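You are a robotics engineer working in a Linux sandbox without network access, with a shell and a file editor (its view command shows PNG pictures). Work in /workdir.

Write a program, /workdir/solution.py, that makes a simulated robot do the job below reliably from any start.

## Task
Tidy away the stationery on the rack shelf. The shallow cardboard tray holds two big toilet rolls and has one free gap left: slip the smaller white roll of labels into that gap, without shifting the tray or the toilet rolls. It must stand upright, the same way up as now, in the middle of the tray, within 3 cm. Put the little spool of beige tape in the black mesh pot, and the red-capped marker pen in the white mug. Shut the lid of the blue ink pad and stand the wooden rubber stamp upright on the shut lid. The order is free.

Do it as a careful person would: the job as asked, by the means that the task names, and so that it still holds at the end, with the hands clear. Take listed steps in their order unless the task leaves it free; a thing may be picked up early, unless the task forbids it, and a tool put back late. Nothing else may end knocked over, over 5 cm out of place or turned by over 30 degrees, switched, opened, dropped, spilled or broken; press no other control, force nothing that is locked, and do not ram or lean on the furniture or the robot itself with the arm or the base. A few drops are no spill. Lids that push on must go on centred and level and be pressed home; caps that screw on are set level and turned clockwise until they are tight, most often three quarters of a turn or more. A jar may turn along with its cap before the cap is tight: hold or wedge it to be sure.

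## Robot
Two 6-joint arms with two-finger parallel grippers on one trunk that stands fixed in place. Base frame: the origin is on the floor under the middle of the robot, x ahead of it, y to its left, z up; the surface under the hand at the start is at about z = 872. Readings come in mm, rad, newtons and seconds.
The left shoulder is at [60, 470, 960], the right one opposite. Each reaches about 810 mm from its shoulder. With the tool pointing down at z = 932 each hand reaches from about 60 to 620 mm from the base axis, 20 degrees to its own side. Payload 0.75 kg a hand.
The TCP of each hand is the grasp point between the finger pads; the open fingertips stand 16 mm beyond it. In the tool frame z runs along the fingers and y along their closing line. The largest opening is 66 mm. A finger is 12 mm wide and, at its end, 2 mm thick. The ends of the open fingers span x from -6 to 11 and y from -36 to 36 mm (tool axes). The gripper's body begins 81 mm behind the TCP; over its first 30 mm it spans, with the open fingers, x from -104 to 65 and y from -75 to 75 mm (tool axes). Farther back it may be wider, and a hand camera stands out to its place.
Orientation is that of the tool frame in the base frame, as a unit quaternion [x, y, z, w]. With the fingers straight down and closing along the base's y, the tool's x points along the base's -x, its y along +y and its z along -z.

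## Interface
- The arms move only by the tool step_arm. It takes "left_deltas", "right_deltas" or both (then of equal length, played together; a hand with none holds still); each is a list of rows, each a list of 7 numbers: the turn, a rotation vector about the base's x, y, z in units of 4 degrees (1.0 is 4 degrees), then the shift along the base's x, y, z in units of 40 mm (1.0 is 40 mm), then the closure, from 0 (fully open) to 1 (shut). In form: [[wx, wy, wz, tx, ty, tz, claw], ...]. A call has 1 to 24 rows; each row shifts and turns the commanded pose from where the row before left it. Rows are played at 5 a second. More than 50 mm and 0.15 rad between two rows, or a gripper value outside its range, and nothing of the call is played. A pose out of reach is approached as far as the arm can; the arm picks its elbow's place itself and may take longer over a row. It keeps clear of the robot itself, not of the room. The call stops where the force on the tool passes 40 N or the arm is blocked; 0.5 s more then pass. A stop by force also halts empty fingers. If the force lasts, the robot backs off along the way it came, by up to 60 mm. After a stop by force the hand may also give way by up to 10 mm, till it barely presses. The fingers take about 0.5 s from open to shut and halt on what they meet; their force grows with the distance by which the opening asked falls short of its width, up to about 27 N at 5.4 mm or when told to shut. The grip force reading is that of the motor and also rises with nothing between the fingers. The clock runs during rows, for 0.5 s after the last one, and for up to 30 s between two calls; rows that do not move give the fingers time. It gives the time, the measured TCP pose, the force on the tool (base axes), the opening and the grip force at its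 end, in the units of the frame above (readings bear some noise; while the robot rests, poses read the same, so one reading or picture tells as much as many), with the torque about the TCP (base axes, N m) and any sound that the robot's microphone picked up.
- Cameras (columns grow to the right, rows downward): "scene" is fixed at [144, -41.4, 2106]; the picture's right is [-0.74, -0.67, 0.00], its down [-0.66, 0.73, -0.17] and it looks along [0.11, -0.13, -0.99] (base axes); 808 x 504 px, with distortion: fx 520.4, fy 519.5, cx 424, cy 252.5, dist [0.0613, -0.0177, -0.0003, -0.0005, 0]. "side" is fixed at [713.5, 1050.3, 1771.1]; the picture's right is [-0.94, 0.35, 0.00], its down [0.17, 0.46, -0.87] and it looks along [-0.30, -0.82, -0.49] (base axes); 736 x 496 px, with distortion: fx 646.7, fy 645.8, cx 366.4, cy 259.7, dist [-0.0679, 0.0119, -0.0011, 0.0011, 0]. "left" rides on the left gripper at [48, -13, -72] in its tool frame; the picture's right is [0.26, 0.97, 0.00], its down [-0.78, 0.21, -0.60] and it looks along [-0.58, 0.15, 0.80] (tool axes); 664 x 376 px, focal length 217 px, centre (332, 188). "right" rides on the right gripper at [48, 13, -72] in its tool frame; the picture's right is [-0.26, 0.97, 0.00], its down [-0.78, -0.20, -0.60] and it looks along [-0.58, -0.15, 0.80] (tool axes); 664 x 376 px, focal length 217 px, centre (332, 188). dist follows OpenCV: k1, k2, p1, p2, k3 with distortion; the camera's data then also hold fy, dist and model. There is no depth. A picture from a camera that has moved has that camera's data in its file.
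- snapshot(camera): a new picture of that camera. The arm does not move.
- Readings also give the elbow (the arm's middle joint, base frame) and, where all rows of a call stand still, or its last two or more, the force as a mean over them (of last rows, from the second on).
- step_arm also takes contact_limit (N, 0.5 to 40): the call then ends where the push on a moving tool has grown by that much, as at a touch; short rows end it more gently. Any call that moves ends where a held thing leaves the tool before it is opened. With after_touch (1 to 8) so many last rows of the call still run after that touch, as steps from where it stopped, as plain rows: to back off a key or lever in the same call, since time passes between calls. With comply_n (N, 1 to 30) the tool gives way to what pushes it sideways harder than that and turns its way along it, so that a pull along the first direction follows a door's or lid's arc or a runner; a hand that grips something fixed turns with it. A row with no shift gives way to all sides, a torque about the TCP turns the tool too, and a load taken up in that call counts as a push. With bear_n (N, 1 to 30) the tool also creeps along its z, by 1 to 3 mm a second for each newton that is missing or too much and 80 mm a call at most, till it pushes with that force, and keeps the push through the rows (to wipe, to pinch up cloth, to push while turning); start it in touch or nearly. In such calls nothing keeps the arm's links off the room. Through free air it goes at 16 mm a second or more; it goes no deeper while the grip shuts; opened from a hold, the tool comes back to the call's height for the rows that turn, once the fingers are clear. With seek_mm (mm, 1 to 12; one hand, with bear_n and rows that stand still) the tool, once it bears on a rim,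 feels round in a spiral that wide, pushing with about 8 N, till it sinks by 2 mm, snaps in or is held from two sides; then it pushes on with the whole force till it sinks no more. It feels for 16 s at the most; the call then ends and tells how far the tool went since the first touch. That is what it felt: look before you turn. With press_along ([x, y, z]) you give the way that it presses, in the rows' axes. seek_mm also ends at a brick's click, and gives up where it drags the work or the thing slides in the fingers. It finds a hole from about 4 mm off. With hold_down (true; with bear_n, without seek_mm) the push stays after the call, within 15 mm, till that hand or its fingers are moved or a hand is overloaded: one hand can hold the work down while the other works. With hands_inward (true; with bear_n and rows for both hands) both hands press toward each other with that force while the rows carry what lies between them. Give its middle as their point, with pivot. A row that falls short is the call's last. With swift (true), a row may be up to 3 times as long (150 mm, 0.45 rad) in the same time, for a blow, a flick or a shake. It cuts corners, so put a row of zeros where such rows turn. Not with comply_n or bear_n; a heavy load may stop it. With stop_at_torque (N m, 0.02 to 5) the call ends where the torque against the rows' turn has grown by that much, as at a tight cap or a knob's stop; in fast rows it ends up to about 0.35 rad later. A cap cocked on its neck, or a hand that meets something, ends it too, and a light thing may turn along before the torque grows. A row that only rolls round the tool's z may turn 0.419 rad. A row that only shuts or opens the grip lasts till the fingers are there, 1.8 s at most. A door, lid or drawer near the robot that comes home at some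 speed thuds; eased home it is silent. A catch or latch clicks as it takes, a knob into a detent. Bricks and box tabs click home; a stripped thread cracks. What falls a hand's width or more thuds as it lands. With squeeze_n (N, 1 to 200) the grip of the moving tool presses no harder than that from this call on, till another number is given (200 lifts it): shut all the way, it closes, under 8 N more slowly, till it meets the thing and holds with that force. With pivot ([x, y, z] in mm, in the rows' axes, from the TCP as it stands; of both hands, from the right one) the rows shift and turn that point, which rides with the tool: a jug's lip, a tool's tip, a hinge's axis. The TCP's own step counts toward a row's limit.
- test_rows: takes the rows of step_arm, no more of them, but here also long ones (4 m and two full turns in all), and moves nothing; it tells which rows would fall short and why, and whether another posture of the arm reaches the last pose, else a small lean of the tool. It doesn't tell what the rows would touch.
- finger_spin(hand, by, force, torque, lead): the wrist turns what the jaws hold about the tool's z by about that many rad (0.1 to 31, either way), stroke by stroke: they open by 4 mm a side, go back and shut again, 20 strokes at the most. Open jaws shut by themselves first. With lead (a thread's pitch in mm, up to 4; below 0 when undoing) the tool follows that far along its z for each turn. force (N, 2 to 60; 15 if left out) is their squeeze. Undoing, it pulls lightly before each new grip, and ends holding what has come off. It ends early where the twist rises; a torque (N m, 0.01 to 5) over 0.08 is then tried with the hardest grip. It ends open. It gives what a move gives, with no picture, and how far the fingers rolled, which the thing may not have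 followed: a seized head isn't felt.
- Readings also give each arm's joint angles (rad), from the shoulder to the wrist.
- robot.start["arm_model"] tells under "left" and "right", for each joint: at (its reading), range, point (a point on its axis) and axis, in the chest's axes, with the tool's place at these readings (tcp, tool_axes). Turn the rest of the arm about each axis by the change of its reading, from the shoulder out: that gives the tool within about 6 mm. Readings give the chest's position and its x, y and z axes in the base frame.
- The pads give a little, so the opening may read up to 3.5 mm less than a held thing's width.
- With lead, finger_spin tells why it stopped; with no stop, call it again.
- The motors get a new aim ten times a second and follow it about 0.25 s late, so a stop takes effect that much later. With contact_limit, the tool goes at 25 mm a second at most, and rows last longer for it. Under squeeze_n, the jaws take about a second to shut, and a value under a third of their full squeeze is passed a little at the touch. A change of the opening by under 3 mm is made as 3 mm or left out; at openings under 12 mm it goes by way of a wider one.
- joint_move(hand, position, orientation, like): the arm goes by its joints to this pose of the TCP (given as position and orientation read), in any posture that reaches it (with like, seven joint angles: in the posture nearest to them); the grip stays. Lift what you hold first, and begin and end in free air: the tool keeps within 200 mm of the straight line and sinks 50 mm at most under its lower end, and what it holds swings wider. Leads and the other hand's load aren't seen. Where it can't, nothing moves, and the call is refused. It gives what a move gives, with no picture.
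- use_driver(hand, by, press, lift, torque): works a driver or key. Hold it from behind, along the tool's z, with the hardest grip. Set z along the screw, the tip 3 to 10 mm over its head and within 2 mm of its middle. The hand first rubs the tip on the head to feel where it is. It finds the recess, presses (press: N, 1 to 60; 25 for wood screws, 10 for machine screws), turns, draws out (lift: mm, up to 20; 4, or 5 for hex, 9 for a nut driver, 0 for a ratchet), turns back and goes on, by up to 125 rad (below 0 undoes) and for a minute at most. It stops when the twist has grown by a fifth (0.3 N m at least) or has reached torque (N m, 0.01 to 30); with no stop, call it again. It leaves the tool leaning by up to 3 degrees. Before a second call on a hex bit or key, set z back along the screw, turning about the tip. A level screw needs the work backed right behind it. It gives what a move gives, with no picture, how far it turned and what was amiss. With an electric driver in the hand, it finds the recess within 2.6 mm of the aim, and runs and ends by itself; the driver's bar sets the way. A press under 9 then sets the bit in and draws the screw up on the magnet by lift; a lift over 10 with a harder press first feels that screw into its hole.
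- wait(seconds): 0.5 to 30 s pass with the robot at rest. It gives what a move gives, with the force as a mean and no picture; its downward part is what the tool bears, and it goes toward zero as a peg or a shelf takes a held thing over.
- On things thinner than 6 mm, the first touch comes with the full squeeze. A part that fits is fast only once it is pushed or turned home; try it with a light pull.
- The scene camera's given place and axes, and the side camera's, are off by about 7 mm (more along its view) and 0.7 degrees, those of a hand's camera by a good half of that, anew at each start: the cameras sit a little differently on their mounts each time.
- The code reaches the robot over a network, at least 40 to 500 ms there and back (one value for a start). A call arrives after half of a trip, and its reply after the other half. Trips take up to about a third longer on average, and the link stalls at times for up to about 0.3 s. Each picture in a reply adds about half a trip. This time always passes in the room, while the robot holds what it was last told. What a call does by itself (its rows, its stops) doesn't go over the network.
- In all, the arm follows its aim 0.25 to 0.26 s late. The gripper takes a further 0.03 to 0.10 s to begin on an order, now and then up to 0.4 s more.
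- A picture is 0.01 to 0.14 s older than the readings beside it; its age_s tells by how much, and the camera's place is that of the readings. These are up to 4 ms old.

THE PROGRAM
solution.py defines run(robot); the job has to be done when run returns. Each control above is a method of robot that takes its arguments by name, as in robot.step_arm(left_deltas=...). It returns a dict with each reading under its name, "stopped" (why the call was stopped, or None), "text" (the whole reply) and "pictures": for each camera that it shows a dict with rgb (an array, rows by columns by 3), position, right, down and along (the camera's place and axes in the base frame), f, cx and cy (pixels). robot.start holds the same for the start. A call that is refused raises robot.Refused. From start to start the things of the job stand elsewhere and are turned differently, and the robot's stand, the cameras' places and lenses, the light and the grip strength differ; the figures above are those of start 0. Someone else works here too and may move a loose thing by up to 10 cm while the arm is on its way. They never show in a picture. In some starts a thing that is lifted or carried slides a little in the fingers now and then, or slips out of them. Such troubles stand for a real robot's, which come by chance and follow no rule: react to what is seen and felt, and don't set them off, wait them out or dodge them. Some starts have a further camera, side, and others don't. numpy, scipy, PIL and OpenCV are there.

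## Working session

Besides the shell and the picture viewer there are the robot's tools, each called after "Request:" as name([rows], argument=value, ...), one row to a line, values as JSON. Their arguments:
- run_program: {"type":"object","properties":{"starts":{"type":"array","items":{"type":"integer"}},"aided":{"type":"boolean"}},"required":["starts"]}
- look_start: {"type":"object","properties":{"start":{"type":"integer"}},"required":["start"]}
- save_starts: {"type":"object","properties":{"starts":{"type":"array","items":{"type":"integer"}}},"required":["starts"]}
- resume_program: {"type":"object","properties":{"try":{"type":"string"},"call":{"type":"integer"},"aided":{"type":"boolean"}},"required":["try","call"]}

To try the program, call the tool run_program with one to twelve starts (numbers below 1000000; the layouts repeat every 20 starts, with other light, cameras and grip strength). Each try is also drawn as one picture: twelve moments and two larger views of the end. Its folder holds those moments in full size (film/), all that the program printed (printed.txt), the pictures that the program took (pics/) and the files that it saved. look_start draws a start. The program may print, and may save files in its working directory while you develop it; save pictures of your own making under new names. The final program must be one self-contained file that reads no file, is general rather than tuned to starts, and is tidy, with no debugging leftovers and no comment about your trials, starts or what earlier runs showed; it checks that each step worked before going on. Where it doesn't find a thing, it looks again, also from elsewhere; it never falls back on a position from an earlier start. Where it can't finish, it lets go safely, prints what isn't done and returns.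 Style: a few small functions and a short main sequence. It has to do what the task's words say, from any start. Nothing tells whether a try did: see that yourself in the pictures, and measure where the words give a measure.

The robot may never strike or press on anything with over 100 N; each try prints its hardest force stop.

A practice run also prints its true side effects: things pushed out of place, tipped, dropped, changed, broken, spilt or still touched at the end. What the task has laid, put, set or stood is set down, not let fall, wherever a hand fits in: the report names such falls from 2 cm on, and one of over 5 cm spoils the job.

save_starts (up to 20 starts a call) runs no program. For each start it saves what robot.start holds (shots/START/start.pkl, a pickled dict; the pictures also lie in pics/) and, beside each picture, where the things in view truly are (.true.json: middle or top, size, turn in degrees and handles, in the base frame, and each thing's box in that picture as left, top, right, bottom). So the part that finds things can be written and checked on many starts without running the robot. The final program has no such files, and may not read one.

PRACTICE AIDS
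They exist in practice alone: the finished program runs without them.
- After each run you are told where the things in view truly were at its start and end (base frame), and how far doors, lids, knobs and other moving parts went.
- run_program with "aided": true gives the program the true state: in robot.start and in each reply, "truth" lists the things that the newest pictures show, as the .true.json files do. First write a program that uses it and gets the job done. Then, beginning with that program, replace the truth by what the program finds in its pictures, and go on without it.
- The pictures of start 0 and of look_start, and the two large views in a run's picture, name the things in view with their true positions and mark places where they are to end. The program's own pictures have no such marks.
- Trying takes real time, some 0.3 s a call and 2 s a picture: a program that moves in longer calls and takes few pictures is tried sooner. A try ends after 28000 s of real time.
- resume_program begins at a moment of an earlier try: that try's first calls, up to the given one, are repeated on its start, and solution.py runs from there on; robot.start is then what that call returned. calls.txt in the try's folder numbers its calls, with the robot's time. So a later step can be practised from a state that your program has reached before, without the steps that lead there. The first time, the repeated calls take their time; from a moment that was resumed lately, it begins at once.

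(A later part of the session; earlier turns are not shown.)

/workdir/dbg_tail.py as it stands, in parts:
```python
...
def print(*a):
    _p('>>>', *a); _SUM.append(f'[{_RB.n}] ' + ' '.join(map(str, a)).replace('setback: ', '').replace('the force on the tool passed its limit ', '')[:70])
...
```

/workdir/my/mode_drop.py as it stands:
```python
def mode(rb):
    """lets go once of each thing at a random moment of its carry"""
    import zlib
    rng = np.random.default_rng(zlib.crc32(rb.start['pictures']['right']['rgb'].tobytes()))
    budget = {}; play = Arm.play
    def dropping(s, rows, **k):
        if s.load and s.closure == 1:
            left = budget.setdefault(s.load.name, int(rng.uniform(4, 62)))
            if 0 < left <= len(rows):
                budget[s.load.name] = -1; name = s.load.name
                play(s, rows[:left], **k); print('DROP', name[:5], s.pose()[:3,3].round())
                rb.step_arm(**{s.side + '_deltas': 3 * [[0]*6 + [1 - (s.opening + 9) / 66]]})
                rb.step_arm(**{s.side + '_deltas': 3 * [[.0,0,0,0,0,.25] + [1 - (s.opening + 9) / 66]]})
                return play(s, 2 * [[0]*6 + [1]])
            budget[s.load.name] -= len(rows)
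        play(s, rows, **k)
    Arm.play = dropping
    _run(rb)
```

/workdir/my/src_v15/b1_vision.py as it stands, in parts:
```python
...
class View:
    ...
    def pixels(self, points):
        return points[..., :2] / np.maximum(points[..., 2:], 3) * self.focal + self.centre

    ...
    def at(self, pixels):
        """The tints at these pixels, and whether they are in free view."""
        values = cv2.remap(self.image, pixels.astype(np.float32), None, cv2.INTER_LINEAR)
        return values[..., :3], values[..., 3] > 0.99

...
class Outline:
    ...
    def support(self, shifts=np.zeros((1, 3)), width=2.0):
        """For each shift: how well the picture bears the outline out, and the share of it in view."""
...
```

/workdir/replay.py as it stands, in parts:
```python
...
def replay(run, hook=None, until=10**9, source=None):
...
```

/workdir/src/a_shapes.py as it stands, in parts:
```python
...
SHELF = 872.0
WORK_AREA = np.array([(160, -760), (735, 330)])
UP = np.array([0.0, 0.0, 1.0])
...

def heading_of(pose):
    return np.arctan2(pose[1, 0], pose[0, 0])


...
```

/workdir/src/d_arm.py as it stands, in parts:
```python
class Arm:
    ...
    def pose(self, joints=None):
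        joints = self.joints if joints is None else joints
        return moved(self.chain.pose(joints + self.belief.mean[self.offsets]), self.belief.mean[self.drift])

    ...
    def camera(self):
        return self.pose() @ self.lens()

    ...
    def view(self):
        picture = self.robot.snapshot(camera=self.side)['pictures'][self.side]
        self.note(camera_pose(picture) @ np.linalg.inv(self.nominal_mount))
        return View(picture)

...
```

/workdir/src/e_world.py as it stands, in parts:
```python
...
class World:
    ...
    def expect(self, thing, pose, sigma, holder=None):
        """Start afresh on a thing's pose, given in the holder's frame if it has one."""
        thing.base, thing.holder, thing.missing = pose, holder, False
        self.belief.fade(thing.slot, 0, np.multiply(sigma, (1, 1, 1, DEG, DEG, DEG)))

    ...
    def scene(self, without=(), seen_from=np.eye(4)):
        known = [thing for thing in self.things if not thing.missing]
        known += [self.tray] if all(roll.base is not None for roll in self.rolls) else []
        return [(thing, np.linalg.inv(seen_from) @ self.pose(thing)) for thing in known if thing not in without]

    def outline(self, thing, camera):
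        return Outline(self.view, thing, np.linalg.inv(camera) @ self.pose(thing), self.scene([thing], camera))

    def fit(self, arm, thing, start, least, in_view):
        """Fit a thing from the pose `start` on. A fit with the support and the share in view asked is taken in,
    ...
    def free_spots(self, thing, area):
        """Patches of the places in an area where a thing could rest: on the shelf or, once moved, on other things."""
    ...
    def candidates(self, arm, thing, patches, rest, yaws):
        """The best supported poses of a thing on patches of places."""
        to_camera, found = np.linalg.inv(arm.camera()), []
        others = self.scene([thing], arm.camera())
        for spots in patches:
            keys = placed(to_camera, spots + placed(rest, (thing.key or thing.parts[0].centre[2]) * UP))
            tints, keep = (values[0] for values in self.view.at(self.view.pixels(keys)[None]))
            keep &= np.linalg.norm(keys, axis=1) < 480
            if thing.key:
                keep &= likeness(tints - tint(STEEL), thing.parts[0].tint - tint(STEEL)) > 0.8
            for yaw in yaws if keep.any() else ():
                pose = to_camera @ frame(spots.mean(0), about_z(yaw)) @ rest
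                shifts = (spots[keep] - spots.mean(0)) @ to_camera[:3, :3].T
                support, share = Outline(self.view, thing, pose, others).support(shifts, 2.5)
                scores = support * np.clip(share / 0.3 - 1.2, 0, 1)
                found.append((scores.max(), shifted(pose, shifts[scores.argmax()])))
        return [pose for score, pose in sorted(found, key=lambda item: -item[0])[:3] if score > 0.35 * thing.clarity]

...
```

Request:
run_program(starts=[17,18,0,2], aided=true)

```text
start 17: the program ran to its end; ended at 834 s after 324 calls; force stops 0; side effects: none; picture: runs/022_start17/film.png
truly, at the start (base frame, mm): label roll middle [330.0, -280.0, 898.0], turned -90.0 degrees; delivery tray top [470.0, -250.0, 876.0], turned -90.0 degrees; tape roll on its spool middle [320.0, -180.0, 893.0], turned -90.0 degrees; pen pot middle [550.0, -30.0, 921.0], turned -90.0 degrees; marker pen middle [340.0, -450.0, 881.0], turned -90.0 degrees; mug middle [510.0, -508.0, 919.0], turned -90.0 degrees; ink pad lid middle [433.0, 30.0, 916.0], turned to 100.2 degrees (shut 0.0, open 180.0); rubber stamp middle [300.0, -80.0, 911.0], turned -90.0 degrees; ink pad middle [384.0, 30.0, 879.0], turned -90.0 degrees; toilet roll middle [470.0, -160.0, 925.0], turned -90.0 degrees; toilet roll middle [470.0, -340.0, 925.0], turned -90.0 degrees; cardboard tray middle [470.0, -250.0, 887.0], turned -90.0 degrees; family pad pack middle [619.0, 285.0, 924.0], turned -93.0 degrees
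truly, at the end (base frame, mm): label roll middle [453.0, -251.0, 902.0], turned -98.0 degrees; tape roll on its spool middle [542.0, -26.0, 896.0], turned -165.0 degrees; pen pot middle [550.0, -30.0, 921.0], turned -90.0 degrees; marker pen middle [493.0, -432.0, 880.0], turned 177.0 degrees; mug middle [510.0, -508.0, 919.0], turned -90.0 degrees; ink pad lid middle [383.0, 29.0, 887.0], turned to -0.0 degrees (shut 0.0, open 180.0); rubber stamp middle [385.0, 29.0, 928.0], turned -92.0 degrees; ink pad middle [383.0, 29.0, 879.0], turned -90.0 degrees; toilet roll middle [470.0, -340.0, 925.0], turned -90.0 degrees; cardboard tray middle [470.0, -250.0, 887.0], turned -90.0 degrees; toilet roll middle [470.0, -160.0, 925.0], turned -90.0 degrees; family pad pack middle [619.0, 285.0, 924.0], turned -93.0 degrees
truly, parts that move: ink pad lid turns from 0 (shut) to 180 (open) degrees: 100.2 at the start, -0 to 100.2 on the way, -0 at the end; bench scale tare button slides from 0 (shut) to 2 (open) mm: -0 at the start, -0 to -0 on the way, -0 at the end; scanner power switch turns from -10 (shut) to 10 (open) degrees: -10 at the start, -10 to -10 on the way, -10 at the end; black flask flip lid turns from 0 (shut) to 125 (open) degrees: 0.5 at the start, 0.5 to 0.5 on the way, 0.5 at the end; black flask lock ring turns from 0 (shut) to 120 (open) degrees: 0 at the start, 0 to 0 on the way, 0 at the end; green flask flip lid turns from 0 (shut) to 125 (open) degrees: 0.6 at the start, 0.6 to 0.6 on the way, 0.6 at the end
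[31] DROP label [ 309. -284.  941.]; [34] the label roll has slipped out of the fingers; [93] DROP tape  [ 321. -181.  955.]; [96] the tape spool has slipped out of the fingers; [96] the tape spool has to be taken again; [228] DROP stamp [386.  28. 969.]; [231] the stamp has slipped out of the fingers; [265] DROP marke [ 479. -423. 1054.]; [268] the marker pen has slipped out of the fingers; [268] the marker pen has to be taken again; [306] not found: marker pen; [324] all done | real 785

start 18: the program ran to its end; ended at 952 s after 393 calls; force stops 0; side effects: label roll was dropped, not set down; label roll was let fall 9 cm into its place; picture: runs/022_start18/film.png
truly, at the start (base frame, mm): label roll middle [271.0, -295.0, 898.0], turned -132.0 degrees; delivery tray top [470.0, -271.0, 876.0], turned -90.0 degrees; tape roll on its spool middle [274.0, -207.0, 893.0], turned 76.0 degrees; pen pot middle [575.0, -40.0, 921.0], turned 98.0 degrees; marker pen middle [300.0, -464.0, 881.0], turned -36.0 degrees; mug middle [429.0, -533.0, 919.0], turned 106.0 degrees; ink pad lid middle [349.0, 127.0, 916.0], turned to 100.2 degrees (shut 0.0, open 180.0); rubber stamp middle [287.0, -86.0, 911.0], turned -149.0 degrees; ink pad middle [395.0, 146.0, 879.0], turned 112.0 degrees; toilet roll middle [470.0, -181.0, 925.0], turned -90.0 degrees; toilet roll middle [470.0, -361.0, 925.0], turned -90.0 degrees; cardboard tray middle [470.0, -271.0, 887.0], turned -90.0 degrees; family pad pack middle [619.0, 264.0, 924.0], turned -93.0 degrees; day pad pack middle [660.0, -272.0, 914.0], turned -87.0 degrees
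truly, at the end (base frame, mm): label roll middle [453.0, -273.0, 902.0], turned 47.0 degrees; tape roll on its spool middle [571.0, -37.0, 897.0], turned -128.0 degrees; pen pot middle [577.0, -45.0, 921.0], turned 97.0 degrees; marker pen middle [472.0, -594.0, 946.0], turned -18.0 degrees; mug middle [468.0, -577.0, 919.0], turned 105.0 degrees; ink pad lid middle [395.0, 146.0, 887.0], turned to -0.0 degrees (shut 0.0, open 180.0); rubber stamp middle [394.0, 146.0, 928.0], turned -68.0 degrees; ink pad middle [395.0, 146.0, 879.0], turned 112.0 degrees; toilet roll middle [470.0, -362.0, 925.0], turned -91.0 degrees; cardboard tray middle [469.0, -271.0, 887.0], turned -90.0 degrees; toilet roll middle [469.0, -181.0, 925.0], turned -90.0 degrees
truly, parts that move: ink pad lid turns from 0 (shut) to 180 (open) degrees: 100.2 at the start, -0 to 100.2 on the way, -0 at the end; bench scale tare button slides from 0 (shut) to 2 (open) mm: -0 at the start, -0 to -0 on the way, -0 at the end; scanner power switch turns from -10 (shut) to 10 (open) degrees: -10 at the start, -10 to -10 on the way, -10 at the end
 taken again; [67] the label roll has moved; [128] something holds the hand up; [129] DROP tape  [ 554.  -19. 1079.]; [132] the tape spool has slipped out of the fingers; [132] the tape spool has to be taken again; [168] not found: ink pad; [200] not found: ink pad; [221] the lid is not shut; [223] the lid is not shut; [225] the lid is not shut; [226] the lid is not shut; [227] the lid is not shut; [228] the lid is not shut; [245] DROP marke [ 254. -438.  996.]; [248] the marker pen has slipped out of the fingers; [248] the marker pen has to be taken again; [338] DROP stamp [280. -92. 965.]; [341] the stamp has slipped out of the fingers; [341] the stamp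 has to be taken again; [393] all done | real 764

start 0: the program ran to its end; ended at 560 s after 296 calls; force stops 0; side effects: stamp was dropped, not set down; label roll was dropped, not set down; picture: runs/022_start0/film.png
truly, at the start (base frame, mm): label roll middle [287.0, -283.0, 898.0], turned -60.0 degrees; delivery tray top [448.0, -250.0, 876.0], turned -90.0 degrees; tape roll on its spool middle [309.0, -152.0, 893.0], turned 136.0 degrees; pen pot middle [549.0, -18.0, 921.0], turned -17.0 degrees; marker pen middle [361.0, -442.0, 881.0], turned -179.0 degrees; mug middle [416.0, -587.0, 919.0], turned -111.0 degrees; ink pad lid middle [334.0, 104.0, 916.0], turned to 100.2 degrees (shut 0.0, open 180.0); rubber stamp middle [279.0, -6.0, 911.0], turned 152.0 degrees; ink pad middle [383.0, 101.0, 879.0], turned 87.0 degrees; toilet roll middle [448.0, -340.0, 925.0], turned -90.0 degrees; toilet roll middle [448.0, -160.0, 925.0], turned -90.0 degrees; cardboard tray middle [448.0, -250.0, 887.0], turned -90.0 degrees; family pad pack middle [597.0, 285.0, 924.0], turned -93.0 degrees; day pad pack middle [638.0, -250.0, 914.0], turned -87.0 degrees
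truly, at the end (base frame, mm): label roll middle [434.0, -251.0, 902.0], turned -151.0 degrees; delivery tray top [448.0, -251.0, 876.0], turned -90.0 degrees; tape roll on its spool middle [556.0, -11.0, 897.0], turned -130.0 degrees; pen pot middle [549.0, -18.0, 921.0], turned -17.0 degrees; marker pen middle [406.0, -582.0, 945.0], turned 43.0 degrees; mug middle [416.0, -587.0, 919.0], turned -111.0 degrees; ink pad lid middle [383.0, 101.0, 887.0], turned to -0.0 degrees (shut 0.0, open 180.0); rubber stamp middle [383.0, 102.0, 928.0], turned -65.0 degrees; ink pad middle [383.0, 101.0, 879.0], turned 87.0 degrees; toilet roll middle [448.0, -342.0, 925.0], turned -91.0 degrees; cardboard tray middle [448.0, -251.0, 887.0], turned -90.0 degrees; family pad pack middle [597.0, 285.0, 924.0], turned -93.0 degrees; toilet roll middle [448.0, -161.0, 925.0], turned -90.0 degrees
truly, parts that move: ink pad lid turns from 0 (shut) to 180 (open) degrees: 100.2 at the start, -0 to 100.2 on the way, -0 at the end; bench scale tare button slides from 0 (shut) to 2 (open) mm: -0 at the start, -0 to -0 on the way, -0 at the end; scanner power switch turns from -10 (shut) to 10 (open) degrees: -10 at the start, -10 to -10 on the way, -10 at the end
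[37] DROP label [ 481. -271. 1074.]; [40] the label roll has slipped out of the fingers; [40] the label roll has to be taken again; [110] DROP tape  [552. -11. 972.]; [113] the tape spool has slipped out of the fingers; [113] the tape spool has to be taken again; [162] DROP stamp [ 392.   38. 1057.]; [165] the stamp has slipped out of the fingers; [165] the stamp has to be taken again; [235] DROP marke [ 459. -501. 1039.]; [238] the marker pen has slipped out of the fingers; [238] the marker pen has to be taken again; [296] all done | real 514

start 2: the program ran to its end; ended at 610 s after 303 calls; force stops 0; side effects: none; picture: runs/022_start2/film.png
truly, at the start (base frame, mm): label roll middle [288.0, -322.0, 898.0], turned 85.0 degrees; delivery tray top [470.0, -296.0, 876.0], turned -90.0 degrees; tape roll on its spool middle [268.0, -213.0, 893.0], turned 137.0 degrees; pen pot middle [552.0, -27.0, 921.0], turned -157.0 degrees; marker pen middle [274.0, -516.0, 881.0], turned 87.0 degrees; mug middle [458.0, -516.0, 919.0], turned 174.0 degrees; ink pad lid middle [364.0, 80.0, 916.0], turned to 100.2 degrees (shut 0.0, open 180.0); rubber stamp middle [379.0, -5.0, 911.0], turned 173.0 degrees; ink pad middle [388.0, 122.0, 879.0], turned 150.0 degrees; toilet roll middle [470.0, -206.0, 925.0], turned -90.0 degrees; toilet roll middle [470.0, -386.0, 925.0], turned -90.0 degrees; cardboard tray middle [470.0, -296.0, 887.0], turned -90.0 degrees
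truly, at the end (base frame, mm): label roll middle [452.0, -297.0, 902.0], turned 136.0 degrees; tape roll on its spool middle [555.0, -25.0, 896.0], turned -24.0 degrees; pen pot middle [553.0, -27.0, 921.0], turned -157.0 degrees; marker pen middle [477.0, -515.0, 946.0], turned 48.0 degrees; mug middle [458.0, -516.0, 919.0], turned 174.0 degrees; ink pad lid middle [389.0, 122.0, 887.0], turned to -0.0 degrees (shut 0.0, open 180.0); rubber stamp middle [391.0, 116.0, 928.0], turned 149.0 degrees; ink pad middle [389.0, 122.0, 879.0], turned 150.0 degrees; toilet roll middle [470.0, -386.0, 925.0], turned -90.0 degrees; cardboard tray middle [470.0, -296.0, 887.0], turned -90.0 degrees; toilet roll middle [470.0, -206.0, 925.0], turned -90.0 degrees
truly, parts that move: ink pad lid turns from 0 (shut) to 180 (open) degrees: 100.2 at the start, -0 to 100.2 on the way, -0 at the end; bench scale tare button slides from 0 (shut) to 2 (open) mm: -0 at the start, -0 to -0 on the way, -0 at the end
[35] DROP label [ 334. -362. 1065.]; [38] the label roll has slipped out of the fingers; [38] the label roll has to be taken again; [96] DROP tape  [ 515.   28. 1071.]; [99] the tape spool has slipped out of the fingers; [99] the tape spool has to be taken again; [197] DROP stamp [392. 119. 953.]; [200] something holds the hand up; [239] DROP marke [ 277. -560.  903.]; [242] the marker pen has slipped out of the fingers; [303] all done | real 583
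```

```bash
cd /workdir && sed -n '/\[268\]/,$p' runs/022_start17/dbg.txt | grep -v "^        T" | cut -c1-200 | head -80
```

```text
(no output)
```

```bash
cd /workdir && grep -v "^        T" runs/022_start18/dbg.txt | cut -c1-180 | sed -n '1,175p'
```

```text
[2] r1 [ 438. -294. 1122.] w66 15s: toil .85/1.0 toil .79/.7 mug .57/1.0
[4] r2 [ 279. -281. 1118.] w66 7s: toil .80/.7 toil .65/.7 mug .61/.5 labe .78/1.0 tape .86/1.0 mark .82/1.0 stam .80/1.0
[6] r3 [ 279.  -70. 1115.] w66 3s: toil .75/.4 toil .66/.4 labe .80/1.0 mug .65/.6 tape .90/1.0 mark .74/1.0 stam .87/1.0 mesh .58/1.0
[8] r3 [ 420.  -87. 1116.] w66 2s: toil .82/.5 toil .80/.9 mesh .54/1.0
[10] r3 [ 299. -521. 1120.] w66 1s: toil .56/.3 labe .54/1.0 mug .53/1.0 tape .80/.9 mark .82/1.0
[12] r3 [ 491. -540. 1117.] w66 1s: toil .66/.6 mug .63/.6
[15] l1 [ 305.  130. 1121.] w66 3s: mesh .50/.7 tape .87/1.0 stam .72/1.0
[17] l1 [ 431.  131. 1116.] w66 4s: toil .75/.6 mesh .68/.3
[19] l2 [ 200.   37. 1122.] w66 3s: labe .72/.4 mesh .50/1.0 tape .88/.5 stam .72/.4
[22] r3 [ 201. -199. 1115.] w66 2s: toil .75/.3 toil .58/1.0 labe .74/1.0 mug .71/.3 mesh .48/1.0 tape .86/1.0 mark .79/1.0 stam .76/.4
[24] r3 [ 209. -420. 1118.] w66 2s: toil .64/.9 toil .48/.3 labe .60/.6 mug .45/.3 tape .81/.6 mark .81/1.0 stam .73/.3
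[26] r3 [ 230. -658. 1116.] w66 2s: labe .49/.6 mug .48/1.0 mark .70/.5
[28] r3 [ 399. -660. 1116.] w66 1s: mug .65/.7
[30] r3 [ 562. -402. 1115.] w66 1s: mesh .63/.4
[32] r3 [ 518. -140. 1114.] w66 1s: mesh .57/.9
>>> setback: not found: ink pad
[34] r3 [ 286. -299. 1048.] w66 2s: toil .78/1.0 toil .46/.3 labe .74/1.0 tape .83/1.0 mark .81/1.0 stam .71/.5
[36] r3 [ 284. -298. 1041.] w66 2s: toil .76/1.0 toil .47/.3 labe .75/1.0 tape .83/1.0 mark .79/1.0 stam .71/.5
      plan 35.4 [-1.37]
      plan 38.4 [0.66]
== label roll: right tool z [  -0.    0. -100.] q [ 44. -11. 129.   4.  60.  -7.] (3s)
[39] r3 [ 249. -281.  989.] w66 2s: toil .51/.2 toil .48/.7 labe .67/1.0 mesh .37/.4 tape .86/.9 stam .68/.3
   [40] grip 38 -> 38.2
[42] r3 [ 251. -283.  955.] w38 1s: labe .66/.9 tape .84/.4
   [43] settle x1 err [-0.9  0.8 -1.2] F[ 0. -0.  6.]
   [45] settle x1 err [ 0.2  0.7 -0.9] F[ 1. -0.  7.]
[46] r3 [ 249. -281.  928.] w38 1s: labe .48/.7 tape .83/.4
   [47] grip 0 -> 24.8
[49] r3 [ 248. -281.  941.] w25 1s: labe .57/.6
[52] r3 [ 416. -419. 1077.] w25 2s: labe .48/.6 toil .77/.8 mark .83/.5
      plan 39.9 [-0.98]
>>> DROP label [ 392. -269. 1044.]
>>> setback: the label roll has slipped out of the fingers
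>>> setback: the label roll has to be taken again
   [59] grip 66.0 -> 65.9
[61] r3 [ 440. -289. 1119.] w66 9s: toil .83/.9 toil .80/.8 mug .58/1.0 labe .78/.9
[63] r3 [ 450. -293. 1089.] w66 2s: toil .83/.8 toil .79/.7 labe .65/1.0 mug .61/.9 mesh .68/.6 mark .79/.6
[64] r3 [ 450. -293. 1088.] w66 2s: toil .83/.8 toil .79/.7 labe .69/1.0 mug .61/.9 mesh .69/.6 mark .79/.6
      plan 33.1 [-1.71]
      plan 30.2 [1.39]
== label roll: right tool z [ 20. -13. -97.] q [ 32.   6. 108. -10.  59.  84.] (4s)
[67] r3 [ 404. -297.  998.] w66 8s: toil .71/.9 toil .60/.3 labe .68/.9 mug .30/.4 mark .78/.8
>>> setback: the label roll has moved
[70] r3 [ 442. -284. 1045.] w66 2s: toil .78/.7 toil .81/.5 labe .70/1.0 mug .65/.6 mesh .69/.3 mark .75/.6
[71] r3 [ 442. -284. 1045.] w66 2s: toil .79/.7 toil .81/.5 labe .71/1.0 mug .66/.6 mesh .68/.3 mark .76/.6
      plan 29.8 [-1.39]
      plan 32.7 [1.84]
== label roll: right tool z [   0.   -0. -100.] q [ 27.   9. 103.   4.  66. -98.] (2s)
[74] r3 [ 400. -289.  992.] w66 2s: toil .69/.5 labe .68/.9 tape .82/.7 stam .74/1.0
   [75] grip 38 -> 37.8
[77] r3 [ 401. -291.  959.] w38 1s: toil .57/.3 labe .72/.6 stam .73/1.0
   [78] settle x1 err [0.2 0.4 0.8] F[0. 2. 7.]
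   [81] settle x2 err [-0.3  0.3 -0.8] F[10.  4.  3.]
[82] r3 [ 401. -290.  932.] w38 2s: labe .63/.5 stam .69/.9
   [83] grip 0 -> 24.5
[85] r3 [ 400. -291.  944.] w24 2s: labe .57/.4 toil .51/.3 stam .71/1.0
[89] r3 [ 414. -419. 1077.] w24 1s: labe .48/.6 toil .78/.8 mark .84/.6
      plan 32.5 [-1.38]
   [91] settle x1 err [ 0.6 -0.2 -1.7] F[3. 1. 5.]
[92] r3 [ 433. -277. 1042.] w24 2s: labe .56/.6 toil .56/.3 mug .37/.8 tape .86/.8
   [93] settle x1 err [-0.1  0.7  1.2] F[1. 2. 5.]
[94] r3 [ 443. -275. 1008.] w24 2s: labe .58/.6 toil .52/.3 tape .84/.8 !mug .10/.6
   [95] settle x1 err [0.4 0.4 1. ] F[1. 1. 5.]
[96] r3 [ 455. -275.  973.] w24 2s: labe .50/.5 toil .54/.3 tape .60/.3
   [97] settle x1 err [-0.5  0.8 -0. ] F[0. 2. 4.]
[98] r3 [ 463. -275.  944.] w24 2s: toil .39/.3
   [100] settle x2 err [ 0.6 -0.3  0. ] F[-15.  -5.  -3.]
   [101] grip 34 -> 34.2
   [104] grip 66.0 -> 65.9
[106] r3 [ 465. -278. 1047.] w66 2s: toil .78/.7 toil .76/.5 labe .77/1.0 mug .58/.8 mesh .67/.4 mark .77/.6
[108] r3 [ 288. -207. 1079.] w66 2s: toil .56/1.0 labe .72/.8 mug .63/.7 mesh .41/.7 tape .90/1.0 mark .77/1.0 stam .84/1.0
      plan 59.6 [-0.01, 0.22, -0.27, 2.7, 2.2, 42.65]
      plan 45.1 [-0.17, 0.16, -0.19, 8.78, 7.52, 37.64]
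      plan 38.6 [2.28, 0.06, -0.07, 5.34, 5.01, 37.85]
      plan 35.8 [1.67, -0.04, 0.06, 1.57, 0.77, 37.94]
== tape spool: right tool z [ 32. -56. -77.] q [ 68.  16. 105. -26.  85. 136.] (27s)
[111] r3 [ 266. -208.  984.] w66 1s: toil .41/.4 mug .45/1.0 tape .90/.7 mark .77/.8
   [112] grip 18 -> 18.0
[114] r3 [ 266. -206.  949.] w18 1s: mug .43/.8 tape .88/1.0
   [115] settle x1 err [-0.9 -0.9  0.3] F[0. 1. 6.]
   [117] settle x1 err [-0.5 -0.7  0.9] F[-3. -7.  7.]
[118] r3 [ 265. -208.  924.] w18 2s: mug .43/.8 tape .87/.8
   [119] grip 0 -> 6.1
[121] r3 [ 265. -207.  935.] w6 1s: tape .90/.8
[124] r3 [ 509.   26. 1069.] w6 1s: tape .48/.7 mesh .56/.9
      plan 34.4 [1.81, -0.07, 0.05, 1.44, 0.43, 37.93]
>>> setback: something holds the hand up
>>> DROP tape  [ 554.  -19. 1079.]
>>> setback: the tape spool has slipped out of the fingers
>>> setback: the tape spool has to be taken again
   [134] grip 66.0 -> 65.9
[136] r3 [ 521.  -82. 1051.] w66 10s: mesh .44/1.0
      area 1726
[138] r3 [ 442. -290. 1115.] w66 2s: toil .79/.9 toil .78/.7 labe .72/1.0 mug .58/.9
[140] r3 [ 281. -280. 1119.] w66 2s: toil .75/.5 toil .61/.7 labe .55/1.0 mug .58/.7 mark .81/1.0 stam .81/1.0
[142] r3 [ 278.  -70. 1117.] w66 2s: toil .74/.4 toil .66/.3 labe .47/.4 mug .69/.5 mesh .35/1.0 mark .75/1.0 stam .87/1.0
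[144] r3 [ 420.  -90. 1116.] w66 3s: toil .79/.3 toil .69/.9 labe .60/.7 mesh .49/1.0
[146] r3 [ 301. -519. 1119.] w66 2s: toil .55/.4 mug .54/1.0 mark .83/1.0
[148] r3 [ 490. -541. 1116.] w66 1s: toil .65/.6 mug .61/.5
[151] l3 [ 311.  132. 1113.] w66 3s: stam .72/1.0
[153] l3 [ 430.  132. 1117.] w66 3s: toil .65/.6
[155] l3 [ 201.   38. 1120.] w66 4s: stam .72/.3
[158] r3 [ 200. -203. 1117.] w66 2s: toil .47/1.0 labe .60/1.0 mug .74/.3 mark .78/1.0 stam .74/.4
[160] r3 [ 211. -418. 1118.] w66 1s: toil .54/.9 labe .59/.8 mug .47/.3 mark .81/1.0 stam .73/.3
[162] r3 [ 230. -658. 1116.] w66 1s: mug .49/1.0 mark .66/.5
[164] r3 [ 399. -660. 1115.] w66 1s: mug .66/.7
[166] r3 [ 562. -402. 1115.] w66 1s: mesh .59/.4
[168] r3 [ 521. -138. 1115.] w66 1s: mesh .47/.9
>>> setback: not found: ink pad
[170] r3 [ 437. -291. 1121.] w66 1s: toil .79/.9 toil .77/.7 labe .71/1.0 mug .58/1.0
[172] r3 [ 281. -280. 1117.] w66 1s: toil .75/.5 toil .60/.7 labe .56/1.0 mug .58/.7 mark .81/1.0 stam .81/1.0
[174] r3 [ 279.  -70. 1116.] w66 2s: toil .75/.4 toil .62/.3 labe .46/.4 mug .71/.5 mesh .38/1.0 mark .75/1.0 stam .87/1.0
[176] r3 [ 420.  -90. 1117.] w66 2s: toil .80/.4 toil .69/.9 labe .61/.7 mesh .48/1.0
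[178] r3 [ 299. -518. 1120.] w66 1s: toil .55/.4 mug .54/1.0 mark .83/1.0
[180] r3 [ 492. -542. 1115.] w66 1s: toil .65/.6 mug .64/.5
[183] l3 [ 309.  132. 1113.] w66 4s: stam .72/1.0
[185] l3 [ 433.  130. 1118.] w66 2s: toil .63/.6
[187] l3 [ 200.   37. 1116.] w66 3s: 
[190] r3 [ 200. -200. 1116.] w66 1s: toil .49/1.0 labe .60/1.0 mug .75/.3 mark .78/1.0 stam .76/.5
[192] r3 [ 210. -420. 1119.] w66 1s: toil .54/.9 labe .59/.8 mug .49/.3 mark .80/1.0 stam .74/.3
[194] r3 [ 231. -658. 1116.] w66 1s: mug .48/1.0 mark .68/.5
[196] r3 [ 401. -660. 1116.] w66 1s: mug .65/.7
[198] r3 [ 562. -401. 1116.] w66 1s: mesh .58/.4
[200] r3 [ 518. -140. 1114.] w66 1s: mesh .47/.9
>>> setback: not found: ink pad
[202] r3 [ 439. -289. 1120.] w66 1s: toil .79/.9 toil .78/.7 labe .74/1.0 mug .58/.9
[204] r3 [ 281. -281. 1119.] w66 2s: toil .75/.5 toil .61/.7 labe .56/1.0 mug .58/.7 mark .81/1.0 stam .81/1.0
[206] r3 [ 279.  -70. 1116.] w66 2s: toil .75/.4 toil .66/.3 labe .47/.3 mug .68/.5 mesh .35/1.0 mark .75/1.0 stam .87/1.0
[208] r3 [ 421.  -90. 1116.] w66 2s: toil .77/.3 toil .69/.9 labe .59/.7 mesh .49/1.0
[210] r3 [ 299. -519. 1120.] w66 1s: toil .56/.4 mug .53/1.0 mark .83/1.0
[212] r3 [ 490. -542. 1115.] w66 1s: toil .65/.6 mug .63/.5
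[215] l3 [ 311.  131. 1115.] w66 3s: stam .72/1.0
[217] l3 [ 429.  129. 1114.] w66 2s: toil .59/.6 mesh .62/.3
[219] l3 [ 200.   40. 1120.] w66 2s: ink  .75/.6@100
[221] l3 [ 370.  146. 1075.] w66 1s: ink  .88/1.0@100
>>> setback: the lid is not shut
[223] l3 [ 367.  145. 1079.] w66 1s: ink  .88/1.0@100
>>> setback: the lid is not shut
[225] l3 [ 368.  144. 1075.] w66 1s: ink  .88/1.0@100
>>> setback: the lid is not shut
[226] l3 [ 368.  143. 1075.] w66 2s: ink  .88/1.0@100
>>> setback: the lid is not shut
[227] l3 [ 368.  143. 1075.] w66 2s: ink  .88/1.0@100
>>> setback: the lid is not shut
[228] l3 [ 369.  142. 1075.] w66 2s: ink  .87/1.0@100
>>> setback: the lid is not shut
[231] r3 [ 313. -502. 1074.] w66 1s: toil .57/.9 labe .55/.3 mug .60/.7 mark .80/1.0
      plan 13.3 [0.68, -0.02, 0.03, -0.52, -0.27, 13.15]
      plan 5.7 [0.67, 0.01, 0.0, 0.06, -0.11, 2.26]
== marker pen: right tool z [ 11.  -8. -99.] q [ 14. -24. 149.  -4.  49.  54.] (10s)
[234] r3 [ 255. -440.  951.] w66 1s: mug .36/1.0 mark .75/1.0
   [235] grip 32 -> 31.7
[237] r3 [ 256. -439.  916.] w32 1s: mug .39/.3 mark .72/1.0
   [238] settle x1 err [ 0.2  0.6 -0.4] F[-1. -2.  8.]
   [240] settle x1 err [0.3 0.2 0.5] F[-0. -2.  8.]
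[241] r3 [ 256. -439.  890.] w32 1s: mug .40/.3 mark .62/1.0
   [242] grip 0 -> 15.8
[244] r3 [ 254. -438.  904.] w16 1s: mark .57/.5
>>> DROP marke [ 254. -438.  996.]
   [246] t=606.0 heard: thud
>>> setback: the marker pen has slipped out of the fingers
>>> setback: the marker pen has to be taken again
   [249] grip 66.0 -> 65.5
[251] r3 [ 441. -569. 1042.] w66 3s: mug .60/1.0
      area 0
[253] r3 [ 475. -614. 1038.] w66 2s: mug .62/1.0
      area 0
[255] r3 [ 299. -519. 1120.] w66 4s: toil .56/.4 mug .52/.6 mark .83/.7
[257] r3 [ 264. -548. 1077.] w66 1s: toil .49/.5 mug .52/.6 mark .82/1.0
      plan 11.7 [-1.84, 0.23, -0.06, 0.18, -0.01, 7.49]
      plan 6.0 [0.44, 0.0, 0.0, -0.17, 0.05, 2.09]
== marker pen: right tool z [ 10. -10. -99.] q [  4. -34. 155.  -4.  52.  51.] (9s)
[260] r3 [ 217. -476.  951.] w66 1s: mug .29/.8 mark .80/1.0
   [261] grip 32 -> 31.7
[263] r3 [ 219. -476.  914.] w32 1s: mark .77/1.0
```

```bash
cd /workdir && python -c "
import cv2,numpy as np
r='runs/022_start18/'
ims=[cv2.imread(r+f'ov_{n:03d}.jpg') for n in (6,8,15,17,19,219)]
cv2.imwrite('my/a.jpg',np.vstack([np.hstack(ims[i:i+2]) for i in (0,2,4)]))
"; grep -v "^        T" runs/021_start18/dbg.txt | head -12 | cut -c1-170; cat replay.py
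```

```text
[2] r1 [ 437. -295. 1122.] w66 13s: toil .85/1.0 toil .79/.7 mug .58/1.0
[4] r2 [ 280. -281. 1117.] w66 8s: toil .81/.7 toil .65/.7 mug .62/.5 labe .78/1.0 tape .86/1.0 mark .81/1.0 stam .80/1.0
[6] r3 [ 279.  -70. 1115.] w66 4s: toil .73/.4 toil .67/.4 labe .79/1.0 mug .65/.6 tape .89/1.0 mark .74/1.0 stam .87/1.0 mesh .57/1.0
[8] r3 [ 419.  -88. 1117.] w66 3s: toil .83/.5 toil .80/.9 mesh .58/1.0
[10] r3 [ 299. -521. 1119.] w66 2s: toil .57/.3 labe .54/.9 mug .53/1.0 tape .81/.9 mark .82/1.0
[12] r3 [ 491. -540. 1117.] w66 1s: toil .66/.6 mug .62/.6
[15] l1 [ 304.  131. 1122.] w66 3s: mesh .50/.7 tape .88/1.0 stam .72/1.0
[17] l1 [ 431.  131. 1116.] w66 3s: toil .71/.6 mesh .67/.3
[19] l2 [ 201.   37. 1122.] w66 3s: labe .71/.4 mesh .50/1.0 tape .87/.4 stam .73/.3
[22] r3 [ 200. -200. 1115.] w66 1s: toil .75/.3 toil .58/1.0 labe .74/1.0 mug .73/.3 mesh .47/1.0 tape .86/1.0 mark .79/1.0 stam .75/.4
[24] r3 [ 210. -418. 1118.] w66 1s: toil .64/.9 toil .47/.3 labe .59/.6 mug .45/.3 tape .83/.6 mark .81/1.0 stam .74/.3
[26] r3 [ 230. -660. 1117.] w66 1s: labe .47/.6 mug .49/1.0 mark .70/.5
"""replay(run, hook): re-runs the run's own solution.py on its log; hook(ns, world, arm, n, truth) after every look. Plans are read from dbg.txt order-independently by recomputation."""
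import pickle, sys, numpy as np, glob
np.set_printoptions(precision=1, suppress=True, linewidth=200)
class End(BaseException): pass
def replay(run, hook=None, until=10**9, source=None):
    st, L = pickle.load(open(f'/workdir/runs/{run}/log.pkl', 'rb'))
    src = source or open(f'/workdir/runs/{run}/solution.py').read().split('# ======================= development only')[0]
    ns = {}; exec(compile(src, 'sol', 'exec'), ns)
    class R:
        start = st; n = 0
        class Refused(Exception): pass
        def nxt(s, kind):
            if s.n >= min(until, len(L)): raise End
            k, a, r = L[s.n]; s.n += 1
            assert k == kind, (s.n, k, kind); s.last = r; return r
        def step_arm(s, **k): return s.nxt('step')
        def snapshot(s, camera): return s.nxt('snap')
    rb = R(); look = ns['World'].look; box = {}
    def lk(w, arm):
        box['w'] = w; out = look(w, arm)
        if hook: hook(ns, w, arm, rb.n, {t['name']: t for t in rb.last.get('truth') or []})
        return out
    ns['World'].look = lk
    ns['print'] = lambda *a: None
    if 'DROP' in open(f'/workdir/runs/{run}/dbg.txt').read():
        ns['_run'] = ns['run']; exec(open('/workdir/my/mode_drop.py').read(), ns); ns['run'] = ns['mode']
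    try: ns['run'](rb)
    except End: pass
    return ns, box['w']
```

View /workdir/my/a.jpg

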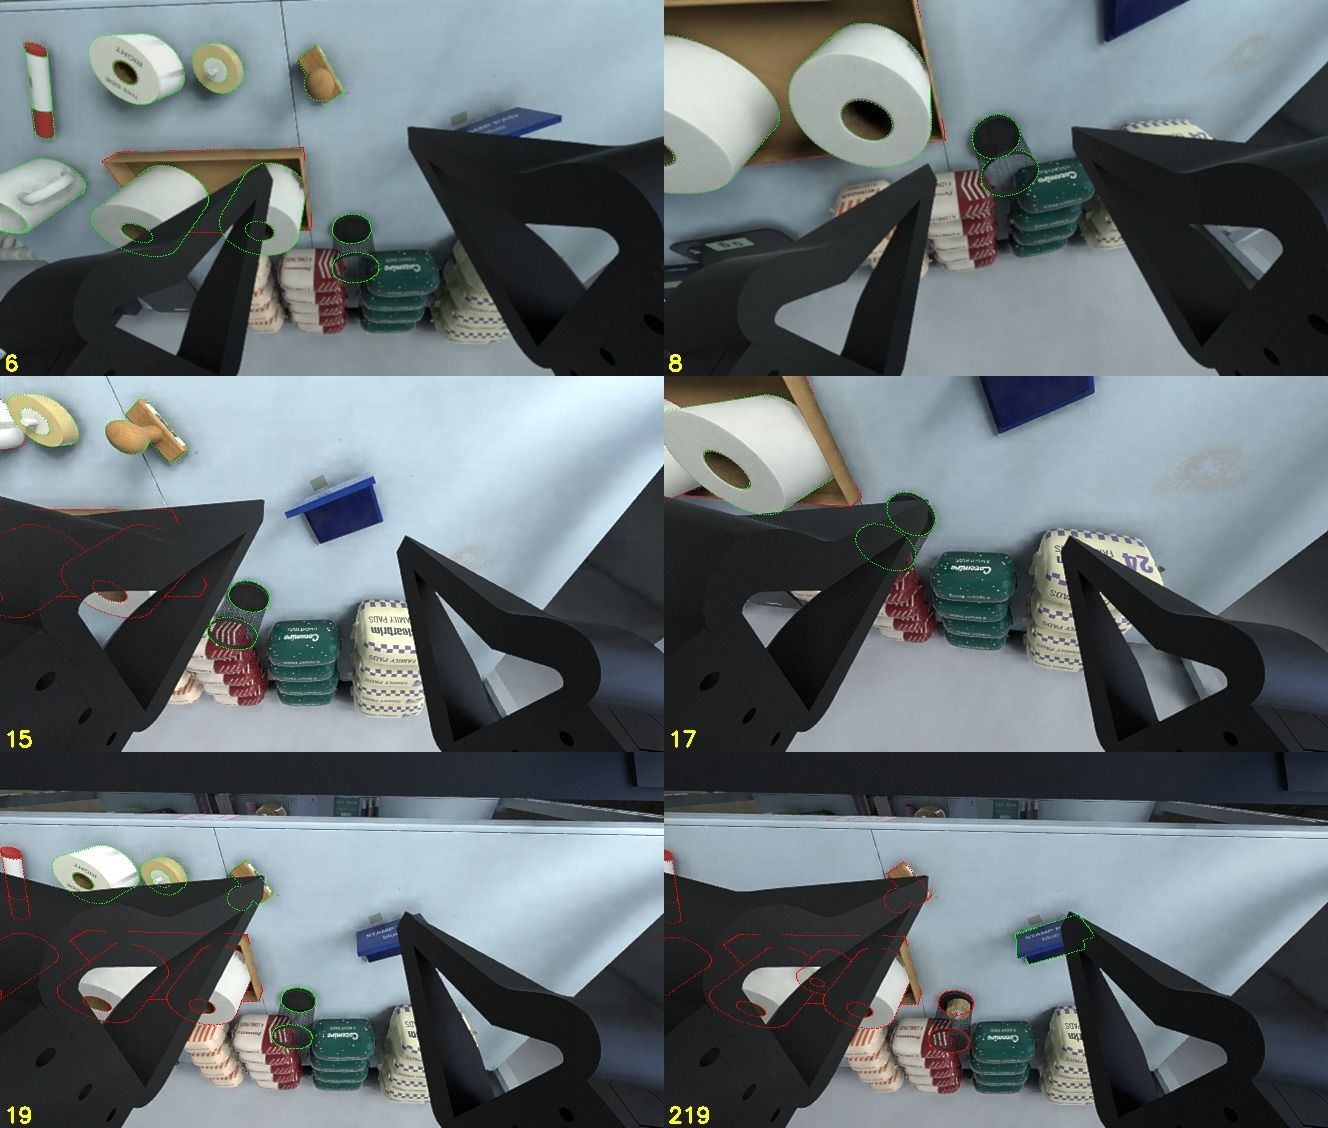

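```bash
cd /workdir && export OMP_NUM_THREADS=1 && cat > t10.py <<'E'
import sys
from replay import *
def hook(ns,w,arm,n,T):
    if n not in (15,19,6): return
    g=ns; pad=w.pad; t=T['ink pad']; print(n,t)
    P=g['frame']((*t['centre'][:2],872),g['about_z'](t['yaw']*g['DEG']))
    cam=arm.camera(); rel=np.linalg.inv(cam)@P
    for dy in (0,np.pi):
      rel=np.linalg.inv(cam)@P@g['frame'](axes=g['about_z'](dy))
      o=g['Outline'](w.view,pad,rel,w.scene([pad],cam))
      span=np.arange(-15,15.1,1.5); sh=g['box'](span,span,[0])@cam[:3,:3]
      s,share=o.support(sh,2.5); i=s.argmax(); print('best',s[i].round(2),share[i].round(2),sh[i]@cam[:3,:3].T)
      key=g['placed'](g['shifted'](rel,sh[i]),[(0,0,9)])
      tints,keep=w.view.at(w.view.pixels(key)[None]); print('key',w.view.pixels(key),keep,g['likeness'](tints-g['tint'](g['STEEL']),pad.parts[0].tint-g['tint'](g['STEEL'])).round(2).tolist(), tints.round(2).tolist())
    patches=list(w.free_spots(pad,g['WORK_AREA']))
    for c in w.candidates(arm,pad,patches,np.eye(4),np.array(pad.rests[0][2])*g['DEG']):
        Q=cam@c; print('cand',Q[:3,3],np.degrees(g['heading_of'](Q)))
        k=w.belief.mean.copy(),w.belief.cov.copy()
        w.expect(pad,Q,(50,50,.3,.1,.1,30)); print('  fit',w.fit(arm,pad,c,0,0), w.pose(pad)[:3,3], w.outline(pad,arm.camera()).support()[1])
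        w.belief.mean[:],w.belief.cov[:]=k; pad.missing=True; pad.base=None
replay('022_start18',hook,19)
E
python t10.py; python -c "
import cv2,pickle
st,L=pickle.load(open('runs/022_start18/log.pkl','rb'))
im=L[14][2]['pictures']['left']['rgb'][80:190,260:410,::-1]
cv2.imwrite('my/a.png',cv2.resize(im,None,fx=6,fy=6,interpolation=cv2.INTER_CUBIC))"
```

```text
6 {'name': 'ink pad', 'centre': [395.0, 146.0, 879.0], 'size': [110.0, 72.0, 14.0], 'yaw': 112.0, 'tilt': 0, 'foot_top_z': [872.0, 886.0]}
best 0.58 0.36 [-13.5   0.   -0. ]
key [[475.2 147.7]] [[False]] [[0.4300000071525574]] [[[1.5199999809265137, -0.05999999865889549, -0.07999999821186066]]]
best 0.26 0.18 [-15.   -4.5  -0. ]
key [[472.6 146.8]] [[False]] [[0.44999998807907104]] [[[1.5299999713897705, -0.07000000029802322, -0.07999999821186066]]]
15 {'name': 'ink pad', 'centre': [395.0, 146.0, 879.0], 'size': [110.0, 72.0, 14.0], 'yaw': 112.0, 'tilt': 0, 'foot_top_z': [872.0, 886.0]}
best 0.75 1.0 [-4.5 -1.5 -0. ]
key [[342.3 140.1]] [[ True]] [[0.9900000095367432]] [[[1.6200000047683716, -0.6700000166893005, -0.14000000059604645]]]
best 0.45 0.94 [-7.5  1.5 -0. ]
key [[344.3 138.3]] [[ True]] [[0.9800000190734863]] [[[1.6100000143051147, -0.6800000071525574, -0.11999999731779099]]]
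cand [389.5 147.5 872. ] 112.0
  fit 0.575008006061957 [386.2 144.5 872. ] [1.]
cand [383.5 144.5 872. ] 119.99999999999999
  fit 0.5737759444513932 [386.2 144.4 872. ] [1.]
cand [389.5 144.5 872. ] 104.0
  fit 0.6047231823483254 [389.6 146.6 872. ] [1.]
19 {'name': 'ink pad', 'centre': [395.0, 146.0, 879.0], 'size': [110.0, 72.0, 14.0], 'yaw': 112.0, 'tilt': 0, 'foot_top_z': [872.0, 886.0]}
best 0.77 0.55 [-7.5 -3.   0. ]
key [[391.5 189.4]] [[ True]] [[0.949999988079071]] [[[1.7999999523162842, -0.5799999833106995, -0.20999999344348907]]]
best 0.3 0.51 [-9.  -4.5 -0. ]
key [[390.8 188.7]] [[ True]] [[0.9300000071525574]] [[[1.7999999523162842, -0.5299999713897705, -0.20000000298023224]]]
cand [380.5 144.5 872. ] 119.99999999999999
  fit 0.7551890270435792 [386.9 143.9 872. ] [0.5]
cand [389.5 141.5 872. ] 112.0
  fit 0.7552884964060083 [386.9 143.8 872. ] [0.5]
cand [392.5 138.5 872. ] 104.0
  fit 0.7553099012055183 [386.9 143.8 872. ] [0.5]
```

View /workdir/my/a.png

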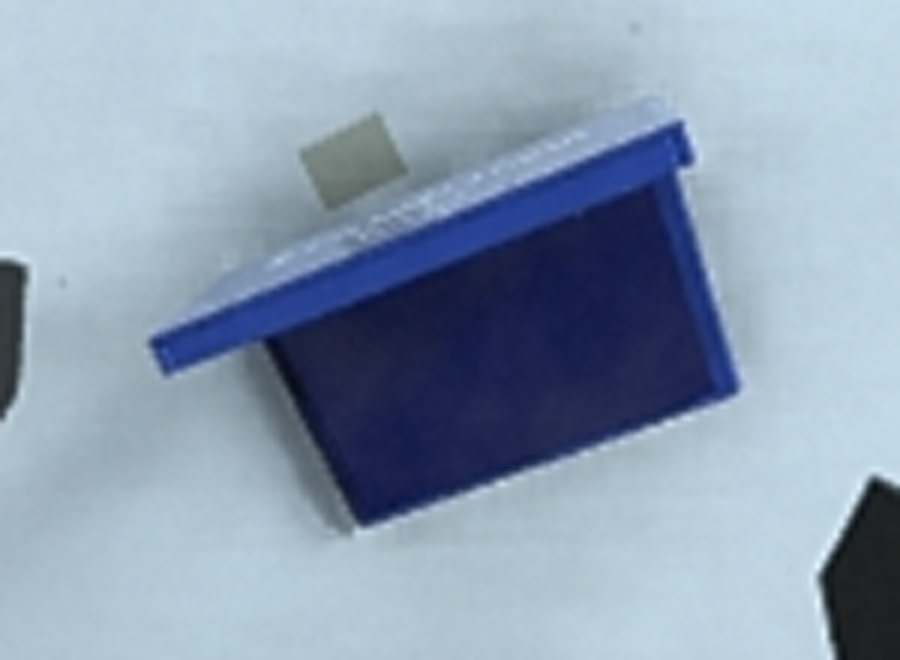

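```bash
cd /workdir && sed -n '/DROP marke/,$p' runs/022_start17/dbg.txt | cut -c1-170 | grep -v "^        T" | head -60; ls runs/022_start17/ov_2[7-9]* runs/022_start17/ov_3* | tr '\n' ' ' | sed 's/runs.022_start17.//g'
```

```text
>>> DROP marke [ 479. -423. 1054.]
>>> setback: the marker pen has slipped out of the fingers
>>> setback: the marker pen has to be taken again
   [269] grip 66.0 -> 65.5
[271] r3 [ 533. -489. 1081.] w66 3s: toil .77/.3 mug .61/1.0
      area 31
[273] r3 [ 533. -490. 1076.] w66 2s: toil .77/.3 mug .60/1.0
      area 31
[275] r3 [ 561. -399. 1118.] w66 6s: mug .46/.4
[277] r3 [ 442. -291. 1118.] w66 9s: toil .72/1.0 toil .80/.5 ink  .74/.4@0 labe .66/1.0 mug .58/.9 stam .69/.3
[279] r3 [ 489. -539. 1117.] w66 3s: toil .58/.4 mug .54/.9
[281] r3 [ 299. -518. 1119.] w66 4s: mug .44/1.0
[283] r3 [ 278. -282. 1118.] w66 4s: toil .74/.8 toil .62/.6 labe .56/1.0
[285] r3 [ 213. -419. 1119.] w66 5s: toil .58/.9 labe .71/.6 mug .37/1.0
[287] r3 [ 400. -659. 1113.] w66 2s: 
[289] r3 [ 522. -140. 1113.] w66 11s: mesh .59/.7
[291] r3 [ 419.  -86. 1118.] w66 8s: toil .82/.5 toil .73/.9 ink  .65/.3@0 labe .63/.7 mesh .53/1.0 stam .82/.4
[294] r3 [ 229. -663. 1121.] w66 2s: mug .37/.8
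[297] r3 [ 199. -205. 1117.] w66 4s: toil .75/.4 toil .49/.9 labe .59/1.0 mesh .38/1.0
[299] r3 [ 280.  -68. 1115.] w66 5s: toil .66/.6 ink  .77/.6@0 mesh .47/1.0 stam .79/.7
[302] l3 [ 201.   42. 1114.] w66 5s: toil .44/.3 ink  .82/.9@0 mesh .41/1.0 stam .74/1.0
[304] l3 [ 431.  129. 1118.] w66 9s: toil .61/.7 ink  .75/.4@0 mesh .72/.4 stam .85/.5
[306] l3 [ 308.  129. 1116.] w66 2s: ink  .88/.8@0 mesh .47/.6 stam .80/.3
>>> setback: not found: marker pen
[309] r3 [ 472. -238. 1042.] w66 11s: toil .66/.7 toil .82/.6 ink  .53/.3@0 labe .70/1.0
[311] r3 [ 508.  -68. 1037.] w66 18s: mesh .47/1.0
      area 1515
[314] l3 [ 383.   49. 1038.] w66 10s: toil .62/.8 toil .56/.8 ink  .78/1.0@0 mesh .57/.4 stam .88/1.0
[316] l3 [ 386.   49. 1042.] w66 11s: toil .62/.7 toil .58/.8 ink  .78/1.0@0 mesh .58/.4 stam .88/1.0
[318] l3 [ 388.   50. 1040.] w66 10s: toil .62/.7 toil .58/.8 ink  .78/1.0@0 mesh .57/.4 stam .88/1.0
[320] l3 [ 406.   26. 1055.] w66 12s: toil .44/.3 ink  .73/.5@0 labe .42/.4 mesh .54/1.0 stam .86/1.0
[323] r3 [ 527. -480. 1075.] w66 5s: toil .73/.4 mug .63/1.0
      area 441
>>> all done
ov_271.jpg ov_273.jpg ov_275.jpg ov_277.jpg ov_279.jpg ov_281.jpg ov_283.jpg ov_285.jpg ov_287.jpg ov_289.jpg ov_291.jpg ov_294.jpg ov_297.jpg ov_299.jpg ov_302.jpg ov_304.jpg ov_306.jpg ov_309.jpg ov_311.jpg ov_314.jpg ov_316.jpg ov_318.jpg ov_320.jpg ov_323.jpg 
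```

```bash
cd /workdir && python -c "
import cv2,numpy as np
r='runs/022_start17/'
ims=[cv2.imread(r+f'ov_{n:03d}.jpg') for n in (271,275,277,279,281,323)]
cv2.imwrite('my/a.jpg',np.vstack([np.hstack(ims[i:i+2]) for i in (0,2,4)]))
"
```

```text
(no output)
```

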